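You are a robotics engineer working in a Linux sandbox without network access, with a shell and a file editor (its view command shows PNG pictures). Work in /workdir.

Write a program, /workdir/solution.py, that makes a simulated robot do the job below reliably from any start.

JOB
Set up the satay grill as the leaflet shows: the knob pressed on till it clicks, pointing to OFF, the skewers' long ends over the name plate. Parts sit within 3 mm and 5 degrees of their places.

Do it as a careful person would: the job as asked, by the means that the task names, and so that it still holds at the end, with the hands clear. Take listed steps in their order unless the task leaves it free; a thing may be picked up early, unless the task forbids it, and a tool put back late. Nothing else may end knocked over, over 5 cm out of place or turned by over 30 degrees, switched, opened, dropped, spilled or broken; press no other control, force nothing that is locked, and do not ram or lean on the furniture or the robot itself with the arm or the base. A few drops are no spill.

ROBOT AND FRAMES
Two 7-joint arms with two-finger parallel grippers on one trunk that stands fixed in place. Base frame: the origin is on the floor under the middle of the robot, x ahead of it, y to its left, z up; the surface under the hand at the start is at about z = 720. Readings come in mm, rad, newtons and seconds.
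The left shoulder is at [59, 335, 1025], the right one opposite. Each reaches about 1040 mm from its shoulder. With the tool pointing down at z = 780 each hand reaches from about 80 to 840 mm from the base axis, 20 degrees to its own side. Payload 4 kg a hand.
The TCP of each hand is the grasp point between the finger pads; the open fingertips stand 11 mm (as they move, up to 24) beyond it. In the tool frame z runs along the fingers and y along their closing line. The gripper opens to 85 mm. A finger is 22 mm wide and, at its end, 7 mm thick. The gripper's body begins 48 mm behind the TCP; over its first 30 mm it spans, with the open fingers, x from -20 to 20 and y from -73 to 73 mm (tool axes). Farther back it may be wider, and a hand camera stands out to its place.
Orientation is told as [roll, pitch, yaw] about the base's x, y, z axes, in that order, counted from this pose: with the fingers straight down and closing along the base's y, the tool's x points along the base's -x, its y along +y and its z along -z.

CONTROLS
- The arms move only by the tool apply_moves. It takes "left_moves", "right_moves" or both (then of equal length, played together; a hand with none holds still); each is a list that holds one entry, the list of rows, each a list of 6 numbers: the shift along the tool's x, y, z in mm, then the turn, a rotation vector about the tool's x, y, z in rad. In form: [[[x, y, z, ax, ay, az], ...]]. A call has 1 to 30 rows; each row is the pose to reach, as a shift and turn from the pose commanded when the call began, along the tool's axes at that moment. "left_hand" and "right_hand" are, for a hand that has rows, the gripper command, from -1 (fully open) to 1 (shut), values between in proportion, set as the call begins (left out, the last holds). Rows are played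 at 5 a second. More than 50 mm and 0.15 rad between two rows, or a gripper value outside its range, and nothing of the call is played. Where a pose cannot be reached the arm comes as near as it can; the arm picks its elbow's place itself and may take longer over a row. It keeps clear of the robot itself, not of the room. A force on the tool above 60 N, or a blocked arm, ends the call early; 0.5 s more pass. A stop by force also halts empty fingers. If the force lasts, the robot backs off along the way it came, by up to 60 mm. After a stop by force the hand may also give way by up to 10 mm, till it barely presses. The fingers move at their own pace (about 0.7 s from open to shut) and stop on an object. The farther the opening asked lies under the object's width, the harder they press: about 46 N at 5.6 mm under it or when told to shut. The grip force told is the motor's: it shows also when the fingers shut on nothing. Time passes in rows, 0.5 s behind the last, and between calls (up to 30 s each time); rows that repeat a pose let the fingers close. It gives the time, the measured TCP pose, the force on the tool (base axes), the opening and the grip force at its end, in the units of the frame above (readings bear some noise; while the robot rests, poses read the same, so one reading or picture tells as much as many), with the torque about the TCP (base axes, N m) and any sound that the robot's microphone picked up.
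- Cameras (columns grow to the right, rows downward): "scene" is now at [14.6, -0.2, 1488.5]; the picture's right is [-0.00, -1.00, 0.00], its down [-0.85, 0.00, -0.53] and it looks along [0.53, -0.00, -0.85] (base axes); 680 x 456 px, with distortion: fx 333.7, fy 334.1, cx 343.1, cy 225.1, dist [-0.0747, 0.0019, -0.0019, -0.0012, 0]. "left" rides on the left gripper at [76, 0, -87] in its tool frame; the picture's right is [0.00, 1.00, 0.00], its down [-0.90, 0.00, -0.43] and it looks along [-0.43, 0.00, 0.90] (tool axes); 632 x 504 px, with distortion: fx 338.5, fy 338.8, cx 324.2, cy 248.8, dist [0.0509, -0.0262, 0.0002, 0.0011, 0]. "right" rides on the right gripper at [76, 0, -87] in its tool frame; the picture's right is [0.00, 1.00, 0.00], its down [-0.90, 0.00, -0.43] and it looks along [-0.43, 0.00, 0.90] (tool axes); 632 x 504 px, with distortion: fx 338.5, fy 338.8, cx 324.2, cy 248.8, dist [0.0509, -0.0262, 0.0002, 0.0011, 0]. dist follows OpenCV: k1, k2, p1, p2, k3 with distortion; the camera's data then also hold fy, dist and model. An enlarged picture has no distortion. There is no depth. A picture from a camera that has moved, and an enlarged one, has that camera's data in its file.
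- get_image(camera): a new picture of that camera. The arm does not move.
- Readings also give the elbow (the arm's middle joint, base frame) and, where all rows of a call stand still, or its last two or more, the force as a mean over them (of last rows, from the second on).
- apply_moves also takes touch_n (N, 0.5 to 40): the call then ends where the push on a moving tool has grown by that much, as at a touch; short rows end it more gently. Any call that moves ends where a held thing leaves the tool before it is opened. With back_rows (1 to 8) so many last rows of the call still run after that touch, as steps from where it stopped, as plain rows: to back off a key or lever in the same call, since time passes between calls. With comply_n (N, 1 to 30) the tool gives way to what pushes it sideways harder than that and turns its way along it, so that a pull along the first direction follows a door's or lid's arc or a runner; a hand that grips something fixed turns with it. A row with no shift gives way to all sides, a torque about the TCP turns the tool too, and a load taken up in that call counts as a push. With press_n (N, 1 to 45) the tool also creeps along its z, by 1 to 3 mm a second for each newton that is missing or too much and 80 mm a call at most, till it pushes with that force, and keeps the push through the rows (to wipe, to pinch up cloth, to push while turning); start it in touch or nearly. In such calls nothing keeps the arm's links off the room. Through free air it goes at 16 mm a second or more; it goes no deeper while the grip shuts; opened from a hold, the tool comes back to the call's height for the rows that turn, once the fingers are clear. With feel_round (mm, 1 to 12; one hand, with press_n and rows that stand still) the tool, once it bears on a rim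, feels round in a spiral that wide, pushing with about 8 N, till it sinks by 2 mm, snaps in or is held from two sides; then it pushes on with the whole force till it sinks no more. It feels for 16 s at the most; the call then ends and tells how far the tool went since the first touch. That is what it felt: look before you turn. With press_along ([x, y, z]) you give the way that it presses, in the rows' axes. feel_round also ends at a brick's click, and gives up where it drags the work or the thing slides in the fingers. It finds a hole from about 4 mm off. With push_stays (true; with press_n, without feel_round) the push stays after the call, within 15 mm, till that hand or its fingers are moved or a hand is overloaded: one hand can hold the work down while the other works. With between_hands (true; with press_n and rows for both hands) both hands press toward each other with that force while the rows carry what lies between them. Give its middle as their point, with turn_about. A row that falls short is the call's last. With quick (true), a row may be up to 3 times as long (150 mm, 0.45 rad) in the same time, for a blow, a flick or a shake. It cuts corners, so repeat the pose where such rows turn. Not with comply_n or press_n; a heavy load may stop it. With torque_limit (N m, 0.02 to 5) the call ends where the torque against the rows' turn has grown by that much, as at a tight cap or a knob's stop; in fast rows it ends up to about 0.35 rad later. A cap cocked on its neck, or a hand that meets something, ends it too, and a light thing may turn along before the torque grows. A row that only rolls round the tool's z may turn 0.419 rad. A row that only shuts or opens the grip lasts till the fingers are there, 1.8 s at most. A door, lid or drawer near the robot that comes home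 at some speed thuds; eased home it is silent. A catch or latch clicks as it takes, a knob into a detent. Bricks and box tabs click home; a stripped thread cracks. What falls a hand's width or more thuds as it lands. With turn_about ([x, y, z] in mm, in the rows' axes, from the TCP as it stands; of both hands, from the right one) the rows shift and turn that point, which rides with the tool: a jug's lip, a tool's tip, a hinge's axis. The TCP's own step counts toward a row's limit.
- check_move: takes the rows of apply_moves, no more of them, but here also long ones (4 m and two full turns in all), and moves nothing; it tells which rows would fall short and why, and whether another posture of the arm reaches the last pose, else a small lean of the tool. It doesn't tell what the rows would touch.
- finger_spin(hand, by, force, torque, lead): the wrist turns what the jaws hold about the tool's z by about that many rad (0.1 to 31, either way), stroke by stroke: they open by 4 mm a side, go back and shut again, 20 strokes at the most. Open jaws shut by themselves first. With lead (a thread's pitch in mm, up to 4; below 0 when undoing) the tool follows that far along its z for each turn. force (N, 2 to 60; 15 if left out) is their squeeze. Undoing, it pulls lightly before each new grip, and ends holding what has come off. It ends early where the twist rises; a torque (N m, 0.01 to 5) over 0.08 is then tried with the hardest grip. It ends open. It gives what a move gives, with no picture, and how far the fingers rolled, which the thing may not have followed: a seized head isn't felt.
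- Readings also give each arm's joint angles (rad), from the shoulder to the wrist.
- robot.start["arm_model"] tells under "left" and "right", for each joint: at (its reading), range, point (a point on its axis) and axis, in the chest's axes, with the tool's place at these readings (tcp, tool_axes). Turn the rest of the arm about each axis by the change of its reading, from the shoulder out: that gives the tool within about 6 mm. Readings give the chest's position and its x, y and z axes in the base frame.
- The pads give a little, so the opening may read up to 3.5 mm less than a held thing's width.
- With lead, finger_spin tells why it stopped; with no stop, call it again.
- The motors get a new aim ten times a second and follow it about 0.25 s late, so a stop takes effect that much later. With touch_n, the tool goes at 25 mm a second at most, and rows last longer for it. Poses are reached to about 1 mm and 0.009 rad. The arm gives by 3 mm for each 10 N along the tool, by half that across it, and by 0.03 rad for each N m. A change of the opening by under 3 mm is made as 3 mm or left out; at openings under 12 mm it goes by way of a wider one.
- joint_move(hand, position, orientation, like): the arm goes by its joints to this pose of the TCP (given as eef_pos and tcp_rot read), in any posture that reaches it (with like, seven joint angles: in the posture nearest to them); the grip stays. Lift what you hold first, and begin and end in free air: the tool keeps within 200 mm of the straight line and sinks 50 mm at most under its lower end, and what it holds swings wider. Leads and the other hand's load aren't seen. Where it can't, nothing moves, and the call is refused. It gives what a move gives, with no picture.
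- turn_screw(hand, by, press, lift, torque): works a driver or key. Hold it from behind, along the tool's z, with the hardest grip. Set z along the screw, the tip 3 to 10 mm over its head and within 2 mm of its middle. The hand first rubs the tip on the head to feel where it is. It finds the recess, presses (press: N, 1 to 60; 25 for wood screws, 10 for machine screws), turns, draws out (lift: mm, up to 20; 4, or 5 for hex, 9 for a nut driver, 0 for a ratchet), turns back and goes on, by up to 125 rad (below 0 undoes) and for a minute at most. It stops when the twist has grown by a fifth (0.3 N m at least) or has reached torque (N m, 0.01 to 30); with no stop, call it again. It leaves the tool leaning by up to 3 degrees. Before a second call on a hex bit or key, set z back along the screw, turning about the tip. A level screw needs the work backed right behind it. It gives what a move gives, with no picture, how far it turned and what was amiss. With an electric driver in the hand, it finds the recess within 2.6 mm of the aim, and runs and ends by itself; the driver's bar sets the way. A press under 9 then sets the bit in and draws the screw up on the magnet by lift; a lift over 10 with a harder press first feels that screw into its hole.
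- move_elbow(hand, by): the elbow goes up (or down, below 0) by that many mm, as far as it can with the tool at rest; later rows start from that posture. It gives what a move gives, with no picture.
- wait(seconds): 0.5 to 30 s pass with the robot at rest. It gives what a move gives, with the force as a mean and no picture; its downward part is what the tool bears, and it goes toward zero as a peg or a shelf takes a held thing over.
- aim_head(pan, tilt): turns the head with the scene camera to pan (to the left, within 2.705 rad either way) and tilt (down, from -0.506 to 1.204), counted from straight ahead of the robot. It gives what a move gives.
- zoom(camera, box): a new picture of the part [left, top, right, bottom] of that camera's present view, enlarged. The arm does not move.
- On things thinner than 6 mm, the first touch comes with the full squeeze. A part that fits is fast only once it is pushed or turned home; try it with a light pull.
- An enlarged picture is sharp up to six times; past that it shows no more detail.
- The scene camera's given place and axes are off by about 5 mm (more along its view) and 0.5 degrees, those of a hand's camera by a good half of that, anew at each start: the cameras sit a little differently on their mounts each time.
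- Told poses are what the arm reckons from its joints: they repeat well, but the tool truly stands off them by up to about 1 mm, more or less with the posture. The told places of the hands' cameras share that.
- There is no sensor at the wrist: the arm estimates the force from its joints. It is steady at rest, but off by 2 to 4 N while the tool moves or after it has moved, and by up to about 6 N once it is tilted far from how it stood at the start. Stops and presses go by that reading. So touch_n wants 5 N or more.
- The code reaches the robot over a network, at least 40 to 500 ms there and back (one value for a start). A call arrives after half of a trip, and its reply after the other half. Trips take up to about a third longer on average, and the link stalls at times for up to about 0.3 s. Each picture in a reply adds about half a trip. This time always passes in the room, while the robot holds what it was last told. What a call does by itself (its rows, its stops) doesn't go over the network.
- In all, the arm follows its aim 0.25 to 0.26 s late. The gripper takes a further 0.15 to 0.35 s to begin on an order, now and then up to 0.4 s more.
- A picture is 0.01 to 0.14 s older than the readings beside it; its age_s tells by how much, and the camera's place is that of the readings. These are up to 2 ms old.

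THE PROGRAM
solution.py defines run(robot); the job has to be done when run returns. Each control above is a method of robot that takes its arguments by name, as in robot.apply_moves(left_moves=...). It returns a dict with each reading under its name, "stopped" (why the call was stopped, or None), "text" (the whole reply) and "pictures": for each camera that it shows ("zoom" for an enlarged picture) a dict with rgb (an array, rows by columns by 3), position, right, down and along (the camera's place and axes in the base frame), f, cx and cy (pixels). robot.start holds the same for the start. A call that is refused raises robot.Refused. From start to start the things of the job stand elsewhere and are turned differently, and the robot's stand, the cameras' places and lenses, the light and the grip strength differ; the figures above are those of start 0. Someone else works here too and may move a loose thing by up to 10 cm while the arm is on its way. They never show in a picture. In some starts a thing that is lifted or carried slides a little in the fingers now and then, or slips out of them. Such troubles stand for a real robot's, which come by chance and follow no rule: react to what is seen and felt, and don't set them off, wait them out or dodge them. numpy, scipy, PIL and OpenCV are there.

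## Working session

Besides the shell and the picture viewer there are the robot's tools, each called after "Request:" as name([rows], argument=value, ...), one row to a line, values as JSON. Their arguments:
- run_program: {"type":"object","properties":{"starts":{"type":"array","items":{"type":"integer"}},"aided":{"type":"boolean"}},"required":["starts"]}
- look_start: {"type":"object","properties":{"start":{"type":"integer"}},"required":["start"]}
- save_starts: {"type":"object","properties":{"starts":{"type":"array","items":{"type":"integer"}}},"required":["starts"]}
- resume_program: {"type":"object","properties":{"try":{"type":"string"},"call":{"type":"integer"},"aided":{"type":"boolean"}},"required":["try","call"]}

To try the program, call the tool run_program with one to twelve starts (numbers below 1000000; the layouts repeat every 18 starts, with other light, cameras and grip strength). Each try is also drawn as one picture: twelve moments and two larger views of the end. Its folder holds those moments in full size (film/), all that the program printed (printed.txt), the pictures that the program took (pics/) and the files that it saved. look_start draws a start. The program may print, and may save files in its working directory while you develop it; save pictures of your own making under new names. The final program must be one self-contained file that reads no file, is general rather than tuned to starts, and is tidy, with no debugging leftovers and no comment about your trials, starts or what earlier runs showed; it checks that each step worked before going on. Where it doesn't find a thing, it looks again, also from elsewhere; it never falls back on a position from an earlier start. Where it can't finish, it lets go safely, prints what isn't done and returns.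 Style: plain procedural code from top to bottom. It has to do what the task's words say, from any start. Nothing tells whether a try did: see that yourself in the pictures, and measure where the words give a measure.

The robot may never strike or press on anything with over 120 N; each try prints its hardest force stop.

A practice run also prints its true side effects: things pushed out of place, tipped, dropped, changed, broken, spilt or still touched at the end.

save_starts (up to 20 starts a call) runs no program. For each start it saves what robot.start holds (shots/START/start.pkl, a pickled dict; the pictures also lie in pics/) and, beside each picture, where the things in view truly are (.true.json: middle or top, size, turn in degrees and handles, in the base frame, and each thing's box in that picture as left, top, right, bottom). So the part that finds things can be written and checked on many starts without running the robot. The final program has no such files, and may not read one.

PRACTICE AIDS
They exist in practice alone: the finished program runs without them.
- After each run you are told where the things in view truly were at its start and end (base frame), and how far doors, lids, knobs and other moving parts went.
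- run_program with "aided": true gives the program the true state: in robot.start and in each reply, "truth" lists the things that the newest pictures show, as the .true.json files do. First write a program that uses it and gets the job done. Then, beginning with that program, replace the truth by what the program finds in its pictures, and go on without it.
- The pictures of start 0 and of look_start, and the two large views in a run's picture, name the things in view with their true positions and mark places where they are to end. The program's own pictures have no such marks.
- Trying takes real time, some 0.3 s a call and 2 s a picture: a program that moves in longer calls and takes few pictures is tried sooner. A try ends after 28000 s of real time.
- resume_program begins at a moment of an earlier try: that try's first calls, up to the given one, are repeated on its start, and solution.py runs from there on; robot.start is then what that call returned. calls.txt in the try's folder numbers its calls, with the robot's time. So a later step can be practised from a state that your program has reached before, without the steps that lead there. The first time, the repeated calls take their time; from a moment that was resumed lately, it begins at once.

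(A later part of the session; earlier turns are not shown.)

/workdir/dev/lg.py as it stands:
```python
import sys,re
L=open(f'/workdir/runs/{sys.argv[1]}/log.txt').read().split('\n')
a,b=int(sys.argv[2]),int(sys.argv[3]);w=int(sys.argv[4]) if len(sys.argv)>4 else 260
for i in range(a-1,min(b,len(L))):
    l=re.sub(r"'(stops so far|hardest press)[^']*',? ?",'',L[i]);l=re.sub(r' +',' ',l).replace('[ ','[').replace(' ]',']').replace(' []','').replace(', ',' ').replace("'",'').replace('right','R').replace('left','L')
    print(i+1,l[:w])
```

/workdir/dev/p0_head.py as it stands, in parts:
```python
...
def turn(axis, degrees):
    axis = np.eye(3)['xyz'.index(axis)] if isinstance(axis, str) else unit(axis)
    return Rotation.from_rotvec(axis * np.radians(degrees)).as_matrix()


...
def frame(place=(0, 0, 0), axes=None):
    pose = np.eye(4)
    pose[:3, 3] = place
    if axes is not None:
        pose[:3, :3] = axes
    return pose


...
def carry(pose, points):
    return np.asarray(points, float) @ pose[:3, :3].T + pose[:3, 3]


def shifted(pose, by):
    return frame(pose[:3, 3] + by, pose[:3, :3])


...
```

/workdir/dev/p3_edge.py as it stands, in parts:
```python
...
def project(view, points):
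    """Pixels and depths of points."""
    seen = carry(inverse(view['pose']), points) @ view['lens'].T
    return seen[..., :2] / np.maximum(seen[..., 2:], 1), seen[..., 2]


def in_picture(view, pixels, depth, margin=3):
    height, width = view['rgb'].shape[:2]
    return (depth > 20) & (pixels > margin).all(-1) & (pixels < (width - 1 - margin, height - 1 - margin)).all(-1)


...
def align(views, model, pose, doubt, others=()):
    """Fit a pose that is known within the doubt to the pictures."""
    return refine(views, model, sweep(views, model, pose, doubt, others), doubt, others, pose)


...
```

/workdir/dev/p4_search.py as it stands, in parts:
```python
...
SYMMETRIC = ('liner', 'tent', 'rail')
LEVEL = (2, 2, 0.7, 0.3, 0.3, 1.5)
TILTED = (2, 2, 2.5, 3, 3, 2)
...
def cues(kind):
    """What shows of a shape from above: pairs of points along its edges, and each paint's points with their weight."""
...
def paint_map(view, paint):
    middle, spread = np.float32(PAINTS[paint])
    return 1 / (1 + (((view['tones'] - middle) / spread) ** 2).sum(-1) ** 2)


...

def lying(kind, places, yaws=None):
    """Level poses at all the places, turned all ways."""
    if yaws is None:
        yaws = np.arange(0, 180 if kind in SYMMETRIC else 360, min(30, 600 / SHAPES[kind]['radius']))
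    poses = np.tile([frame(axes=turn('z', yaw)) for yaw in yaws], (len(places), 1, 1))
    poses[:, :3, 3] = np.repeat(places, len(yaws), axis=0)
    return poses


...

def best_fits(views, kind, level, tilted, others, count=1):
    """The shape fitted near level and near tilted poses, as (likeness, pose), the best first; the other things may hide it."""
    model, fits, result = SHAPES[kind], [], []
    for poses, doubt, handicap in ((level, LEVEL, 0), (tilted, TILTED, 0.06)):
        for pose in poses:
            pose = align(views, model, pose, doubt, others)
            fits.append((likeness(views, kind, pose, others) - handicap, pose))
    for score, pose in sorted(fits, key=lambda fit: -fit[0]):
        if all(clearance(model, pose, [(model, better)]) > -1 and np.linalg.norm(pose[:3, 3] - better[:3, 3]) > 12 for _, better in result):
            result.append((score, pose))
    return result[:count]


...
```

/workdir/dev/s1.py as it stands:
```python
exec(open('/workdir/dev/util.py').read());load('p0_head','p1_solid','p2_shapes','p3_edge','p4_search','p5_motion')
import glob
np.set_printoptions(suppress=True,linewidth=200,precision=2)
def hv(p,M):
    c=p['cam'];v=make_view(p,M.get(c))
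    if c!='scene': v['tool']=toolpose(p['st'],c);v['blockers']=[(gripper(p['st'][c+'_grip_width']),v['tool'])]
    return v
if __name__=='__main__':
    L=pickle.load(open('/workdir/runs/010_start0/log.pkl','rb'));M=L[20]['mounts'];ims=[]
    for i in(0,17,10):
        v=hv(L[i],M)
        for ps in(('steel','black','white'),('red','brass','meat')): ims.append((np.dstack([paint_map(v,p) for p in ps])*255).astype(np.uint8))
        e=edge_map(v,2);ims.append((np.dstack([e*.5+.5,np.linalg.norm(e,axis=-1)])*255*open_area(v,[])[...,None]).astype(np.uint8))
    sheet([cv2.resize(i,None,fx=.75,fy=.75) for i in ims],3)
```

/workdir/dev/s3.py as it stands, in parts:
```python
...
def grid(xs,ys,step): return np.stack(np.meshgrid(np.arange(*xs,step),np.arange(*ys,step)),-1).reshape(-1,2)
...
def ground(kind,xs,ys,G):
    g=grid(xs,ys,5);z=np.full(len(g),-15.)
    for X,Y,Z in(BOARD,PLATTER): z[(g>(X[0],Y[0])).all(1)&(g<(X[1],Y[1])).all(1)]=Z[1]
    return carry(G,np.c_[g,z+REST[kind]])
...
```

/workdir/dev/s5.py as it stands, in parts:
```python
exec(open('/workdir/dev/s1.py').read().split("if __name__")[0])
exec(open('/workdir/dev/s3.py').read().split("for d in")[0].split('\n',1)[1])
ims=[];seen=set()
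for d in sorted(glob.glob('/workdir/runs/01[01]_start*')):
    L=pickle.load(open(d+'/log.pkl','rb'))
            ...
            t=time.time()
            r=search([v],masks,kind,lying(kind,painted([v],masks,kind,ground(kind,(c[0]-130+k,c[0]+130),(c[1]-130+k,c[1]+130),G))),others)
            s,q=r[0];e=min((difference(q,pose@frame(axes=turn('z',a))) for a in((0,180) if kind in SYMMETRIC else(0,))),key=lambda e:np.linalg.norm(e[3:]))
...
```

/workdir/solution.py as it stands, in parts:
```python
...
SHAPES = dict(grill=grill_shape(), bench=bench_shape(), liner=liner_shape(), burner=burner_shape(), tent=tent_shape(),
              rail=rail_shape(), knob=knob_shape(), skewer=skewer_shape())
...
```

View /workdir/pics/m.png

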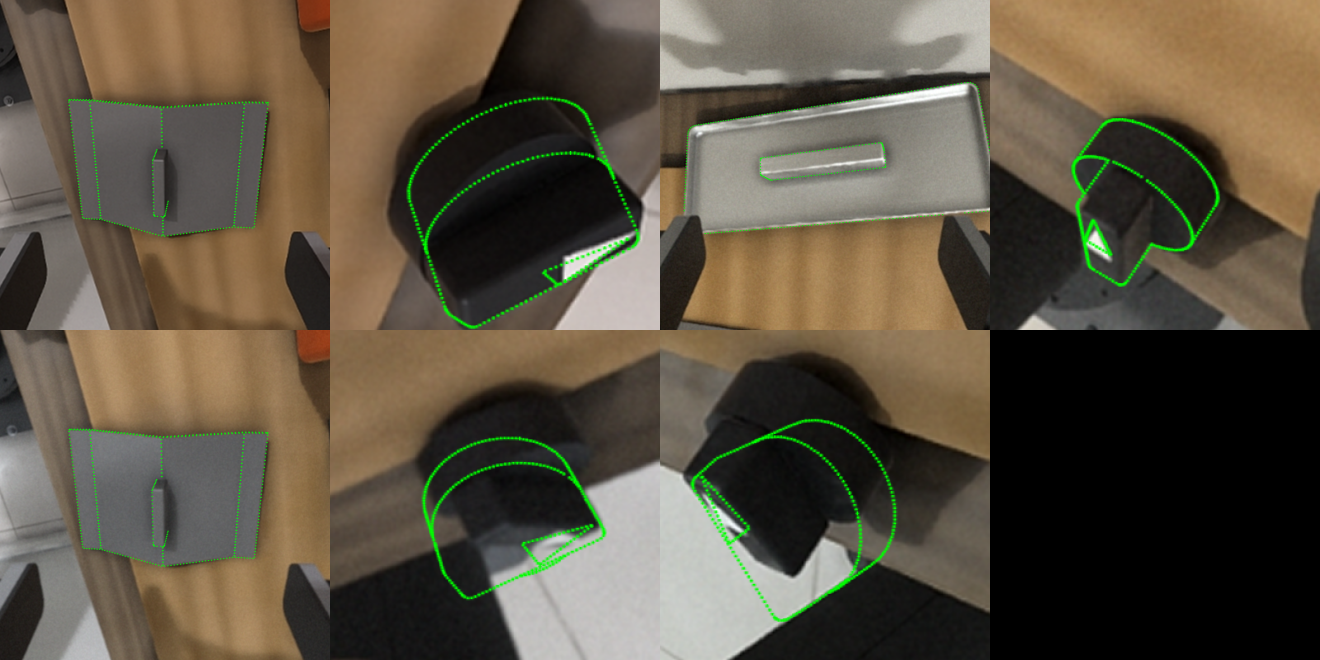

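```bash
cd /workdir; python3 - <<'E'
s=open('dev/p4_search.py').read()
a=s.index('def lying(');b=s.index('def best_fits(')
s=s[:a]+'''def grid(middle, within, step):
    """Places on a level square."""
    x, y = np.meshgrid(*[np.arange(-within, within + 1, step)] * 2)
    return np.c_[x.ravel(), y.ravel(), np.zeros(x.size)] + middle


def spread_over(places, poses):
    """Each of the poses shifted by each of the places."""
    result = np.tile(poses, (len(places), 1, 1))
    result[:, :3, 3] += np.repeat(places, len(poses), axis=0)
    return result


def turned(kind, middle=0, within=180):
    """Level poses at the origin, turned in steps that suit the shape's size."""
    within = min(within, 90) if kind in SYMMETRIC else within
    count = np.ceil(within * SHAPES[kind]['radius'] / 600)
    return np.array([frame(axes=turn('z', middle + within * k / count)) for k in np.arange(-count, count)])


def resting(kind, middle, within):
    """Poses, in the bench's frame, in which the shape can lie near a place: level, or tipped over an edge of the board."""
    places, hull = grid(middle, within, 5), SHAPES[kind]['hull']
    places = places[((places[:, :2] > np.transpose(TABLE)[0, :2]) & (places[:, :2] < np.transpose(TABLE)[1, :2])).all(1)]
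    for xs, ys, zs in (TABLE, BOARD, PLATTER):
        places[((places[:, :2] > (xs[0], ys[0])) & (places[:, :2] < (xs[1], ys[1]))).all(1), 2] = zs[1]
    poses = [spread_over(places + (0, 0, RESTING_HEIGHT.get(kind, 0)), turned(kind))]
    for outward, axis, at in ((180, 0, BOARD[0][0]), (0, 0, BOARD[0][1]), (-90, 1, BOARD[1][0]), (90, 1, BOARD[1][1])):
        edge = places[np.abs(places[:, axis] - at) <= 2.5] * (1, 1, 0)
        edge[:, axis] = at
        for level in turned(kind) if kind == 'knob' else ():
            reach = carry(level, hull)[:, 0].max()
            for over in reach * np.array([0.1, 0.35, 0.7]):
                tipped = turn('z', outward) @ turn('y', np.degrees(np.arcsin(-BOARD[2][0] / (over + reach))))
                poses.append(spread_over(edge, [frame(axes=tipped) @ shifted(level, (over, 0, 0))]))
    return np.concatenate(poses)


def painted(views, masks, kind, poses):
    """Those poses in which some view shows the shape's main paint at its middle."""
    paint, (points, _) = max(cues(kind)[1].items(), key=lambda item: item[1][1])
    middles, shown = poses[:, :3, 3] + points[:, 2].mean() * poses[:, :3, 2], np.zeros(len(poses), bool)
    for view, mask in zip(views, masks):
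        pixels, depth = project(view, middles)
        inside = in_picture(view, pixels, depth)
        shown[inside] |= cv2.dilate(paint_map(view, paint) * mask, np.ones((5, 5)))[tuple(pixels[inside, ::-1].astype(int).T)] > 0.4
    return poses[shown]


'''+s[b:]
s=s.replace("LEVEL = (","RESTING_HEIGHT = dict(burner=24, skewer=9)\nLEVEL = (")
open('dev/p4_search.py','w').write(s)
s=open('dev/s5.py').read()
s=s.replace("lying(kind,painted([v],masks,kind,ground(kind,(c[0]-130+k,c[0]+130),(c[1]-130+k,c[1]+130),G)))","painted([v],masks,kind,G@resting(kind,c+k*1.7,130))").replace('''exec(open('/workdir/dev/s3.py').read().split("for d in")[0].split('\\n',1)[1])\n''','')
open('dev/s5.py','w').write(s)
E
export OMP_NUM_THREADS=1 OPENBLAS_NUM_THREADS=1; python3 dev/s5.py
```

```text
/010_start0 31 tent tilt 8 0.58 ['0.52:0.0/0.1 t8', '0.52:0.0/0.1 t8', '0.52:0.1/0.1 t8'] 0.9
/010_start0 57 knob tilt 38 0.76 ['0.69:0.2/2.0 t38', '0.70:0.3/3.7 t38', '0.59:1.3/6.1 t38'] 1.1
010_start14 20 liner tilt 14 0.84 ['0.77:0.1/0.2 t14', '0.66:2.2/1.5 t13', '0.78:0.0/0.1 t14'] 1.0
/010_start7 58 knob tilt 38 0.56 ['0.50:0.7/1.5 t38', '0.50:0.8/1.6 t38', '0.49:0.4/0.2 t38'] 1.1
011_start18 29 tent tilt 8 0.55 ['0.49:0.1/0.1 t8', '0.49:0.1/0.0 t8', '0.49:0.1/0.1 t8'] 0.9
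011_start18 64 knob tilt 38 0.52 ['0.40:1.8/6.3 t38', '0.40:1.7/6.3 t38', '0.40:1.7/6.4 t38'] 1.1
011_start25 56 knob tilt 38 0.67 ['0.35:1.8/9.5 t38', '0.64:0.8/1.4 t38', '0.31:3.1/9.5 t38'] 1.1
```

```bash
cd /workdir; cp -r dev /workdir/dev_bak1; python3 - <<'E'
s=open('dev/p4_search.py').read()
a=s.index('def resting(');b=s.index('def painted(')
s=s[:a]+'''def resting(kind, middle, within):
    """Poses, in the bench's frame, in which the shape can lie near a place: level, or tipped over an edge of the board."""
    places, levels = grid(middle, within, 5), spread_over([(0, 0, RESTING_HEIGHT.get(kind, 0))], turned(kind))
    places[:, 2] = np.nan
    for xs, ys, zs in (TABLE, BOARD, PLATTER):
        places[((places[:, :2] > (xs[0], ys[0])) & (places[:, :2] < (xs[1], ys[1]))).all(1), 2] = zs[1]
    places = places[np.isfinite(places[:, 2])]
    tipped = []
    for level in levels:
        reach = carry(level, SHAPES[kind]['hull'])[:, 0].max()
        for over in reach * np.array([0.1, 0.35, 0.7]):
            tilt = np.degrees(np.arcsin(min(-BOARD[2][0] / (over + reach), 0.8)))
            tipped.append(frame(axes=turn('y', tilt)) @ shifted(level, (over, 0, 0)))
    poses = [spread_over(places, levels)]
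    for outward, axis, at in ((180, 0, BOARD[0][0]), (0, 0, BOARD[0][1]), (-90, 1, BOARD[1][0]), (90, 1, BOARD[1][1])):
        edge = places[np.abs(places[:, axis] - at) <= 2.5] * (1, 1, 0)
        edge[:, axis] = at
        poses.append(spread_over(edge, frame(axes=turn('z', outward)) @ tipped))
    return np.concatenate(poses)


'''+s[b:]
s=s.replace('''    for poses, doubt, handicap in ((level, LEVEL, 0), (tilted, TILTED, 0.06)):
        for pose in poses:
            pose = align(views, model, pose, doubt, others)
''','''    for poses, doubt, handicap in ((level, LEVEL, 0), (tilted, TILTED, 0.06)):
        for pose in poses:
            pose = align(views, model, pose, doubt * np.repeat([1, max(1, 80 / model['radius'])], 3), others)
''')
s=s.replace("LEVEL = (2, 2, 0.7, 0.3, 0.3, 1.5)","LEVEL = (2, 2, 0.7, 0.2, 0.2, 1.5)")
open('dev/p4_search.py','w').write(s)
E
export OMP_NUM_THREADS=1 OPENBLAS_NUM_THREADS=1; python3 dev/s5.py; grep -h -E "^(knob|rail|tent|liner|burner|skewer) (down|pressed)" runs/010_start*/log.txt | awk '{gsub(/[\[\]]/," "); k=$1" "$2; v[k]=v[k]" "$6} END{for(k in v) print k, v[k]}' | cut -c1-330;  grep -h -E " held #" runs/010_start*/log.txt | awk '{k=$1; gsub(/[\[\]]/," "); print k,$10}' | sort -k1,1 -k2,2n | awk '{c[$1]++; if(c[$1]<=3) printf "%s %s; ",$1,$2}'
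```

```text
/010_start0 31 tent tilt 8 0.58 ['0.52:0.0/0.0 t8', '0.52:0.0/0.0 t8', '0.52:0.1/0.0 t8'] 1.0
/010_start0 57 knob tilt 38 0.76 ['0.70:0.2/0.3 t37', '0.74:0.3/1.6 t38', '0.61:1.2/5.2 t38'] 1.1
010_start14 20 liner tilt 14 0.84 ['0.78:0.1/0.1 t15', '0.78:0.0/0.1 t14', '0.78:0.1/0.1 t15'] 1.0
/010_start7 58 knob tilt 38 0.56 ['0.53:0.4/1.0 t38', '0.53:0.5/1.1 t38', '0.50:0.4/0.2 t38'] 1.1
011_start18 29 tent tilt 8 0.55 ['0.49:0.1/0.1 t8', '0.49:0.1/0.0 t8', '0.49:0.1/0.1 t8'] 1.0
011_start18 64 knob tilt 38 0.52 ['0.50:1.5/1.3 t38', '0.50:1.5/1.3 t38', '0.50:1.4/1.1 t38'] 1.2
011_start25 56 knob tilt 38 0.67 ['0.36:0.7/10.2 t38', '0.65:0.9/1.2 t38', '0.32:2.8/11.0 t38'] 1.1
knob pressed  -0.22 -0.64 -0.47 -0.29 -0.69 -0.85
knob down  0.88 1.06 0.83 0.91 0.42 0.55
skewer down  0.27 0.74 0.28 0.04 0.45 0.51 0.31 -0.11 0.34 1.68 0.66 0.09 3.1 1.83 0.96 1.08 0.53 0.53 1.61 1.09 0.49 0.84 1.6 0.8 0.81 0.12 0.26 0.48 0.92 0.94 1.18 0.52 -0.17 0.21 0.29 0.14 -0.28 0.83 0.4 1.03 0.26 1.02 1.07 0.37 0.47 0.93 0.4 0.38 -0.17
tent down  0.55 0.32 0.48 0.61 0.35 0.63 0.5 0.53 0.5 0.49 0.49 0.33 0.46 0.52 0.22 0.82 0.66 0.46 0.48 0.75 0.84 0.31 0.61 0.23
burner down  -0.43 -0.27 -0.26 -0.03 -0.21 -0.2 -0.24 -0.34
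rail down  0.5 3.01 0.28 0.56 -0.61 -0. -0.68 0.18 2.75 -0.05 0.42 0.15 2.1 0.35 0.15 0.64 0.14 0.92
liner down  0.41 1.28 1.65 1.54 1.35 -0.49 1.37
burner 0.7; burner 0.74; burner 0.76; knob 0.55; knob 0.59; knob 0.6; liner 0.59; liner 0.64; liner 0.75; rail 0.58; rail 0.58; rail 0.6; skewer 0.34; skewer 0.4; skewer 0.42; tent 0.41; tent 0.41; tent 0.41; 
```

```bash
cd /workdir; for s in 13 22; do n=$(grep -n "knob down" runs/010_start$s/log.txt | head -1 | cut -d: -f1); python3 dev/lg.py 010_start$s $((n-2)) $((n+7)) 330; done
```

```text
221  [390.1] R n=3 {} pos [624.7 -175.8 870.1] rot [-0.002 -0.007 3.142] F [1.3 -2.8 -2.5] w 12.0 25.6 elb -294.1 j7 -0.4
222  [392.3] R n=8 {touch_n: 9} pos [625.4 -175.7 855.9] rot [0.0 -0.005 3.14] F [-1.2 -3.7 1.8] w 12.0 25.8 elb -292.0 j7 -0.405
223 knob down #60 [0.35 0.31 0.88] [-0.03 -0.04 -0.16]
224  [394.8] R n=10 {press_n: 20} pos [625.3 -176.2 854.8] rot [0.0 -0.002 3.14] F [-8.8 -6.0 20.2] w 12.0 25.7 elb -292.0 j7 -0.405 [heard: snap,]
225 knob pressed #60 [0.36 -0.19 -0.22] [-0.03 -0.21 -0.16]
226  [397.2] R n=5 {R_hand: 0.51} pos [625.7 -176.1 854.4] rot [0.0 -0.002 3.14] F [-0.3 -2.4 -0.7] w 20.8 0.1 elb -292.0 j7 -0.405
227  [399.9] R n=10 {touch_n: 15} pos [625.6 -175.7 883.1] rot [0.0 -0.002 3.14] F [0.2 -1.6 -2.5] w 20.8 0.0 elb -293.2 j7 -0.396
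228  [401.5] R n=5 {R_hand: -1.0} pos [622.3 -176.3 896.2] rot [0.0 -0.005 -3.136] F [0.0 -0.8 -0.8] w 85.2 0.1 elb -294.1 j7 -0.387
229 knob grill #61 [-0.07 0.39 -0.21] [0. -0. -0.06] [0.68 1536.57]
230 == knob located #61 [0.04 -0.37 -0.4] [-0.08 -0.01 -0.81] est-truth [-0.3 0.6 0.3] truth [625.0 -177.0 829.0] -90.0 0 cpu 29.2
217  [466.8] R n=3 {} pos [525.7 -177.8 869.0] rot [-0.002 -0.003 3.138] F [-0.5 0.2 -0.2] w 12.0 31.9 elb -289.0 j7 -0.428 
218  [469.3] R n=8 {touch_n: 9} pos [525.7 -177.6 855.1] rot [-0.002 -0.002 3.138] F [-0.6 0.3 3.6] w 12.0 31.6 elb -286.0 j7 -0.431 
219 knob down #59 [-0.47 -0.08 0.91] [0.08 0.02 0.]
220  [472.3] R n=10 {press_n: 20} pos [525.6 -177.5 853.9] rot [-0.002 0.002 3.14] F [-4.4 -1.9 20.2] w 12.0 32.1 elb -286.1 j7 -0.433 [heard: snap]
221 knob pressed #59 [-0.42 0.02 -0.29] [0.08 -0.21 0.12]
222  [475.1] R n=5 {R_hand: 0.51} pos [525.6 -177.5 853.9] rot [-0.002 0.002 3.14] F [0.0 0.4 0.1] w 20.8 0.0 elb -286.1 j7 -0.433 
223  [478.1] R n=10 {touch_n: 15} pos [525.5 -177.8 884.9] rot [-0.004 -0.005 3.14] F [-1.0 0.0 -0.7] w 20.8 0.0 elb -290.0 j7 -0.417 
224  [480.0] R n=5 {R_hand: -1.0} pos [522.6 -177.9 895.8] rot [-0.004 -0.005 3.14] F [0.8 -0.4 -0.7] w 85.1 0.0 elb -292.1 j7 -0.417 
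225 knob grill #60 [-0.14 -0.1 -0.1] [-0. 0. -0.06] [0.7 1629.77]
226 == knob located #60 [0.17 -0.23 -0.15] [-0.12 0.01 -1.03] est-truth [0.3 -0.7 0.2] truth [525.0 -177.0 829.0] -90.0 0 cpu 36.4
```

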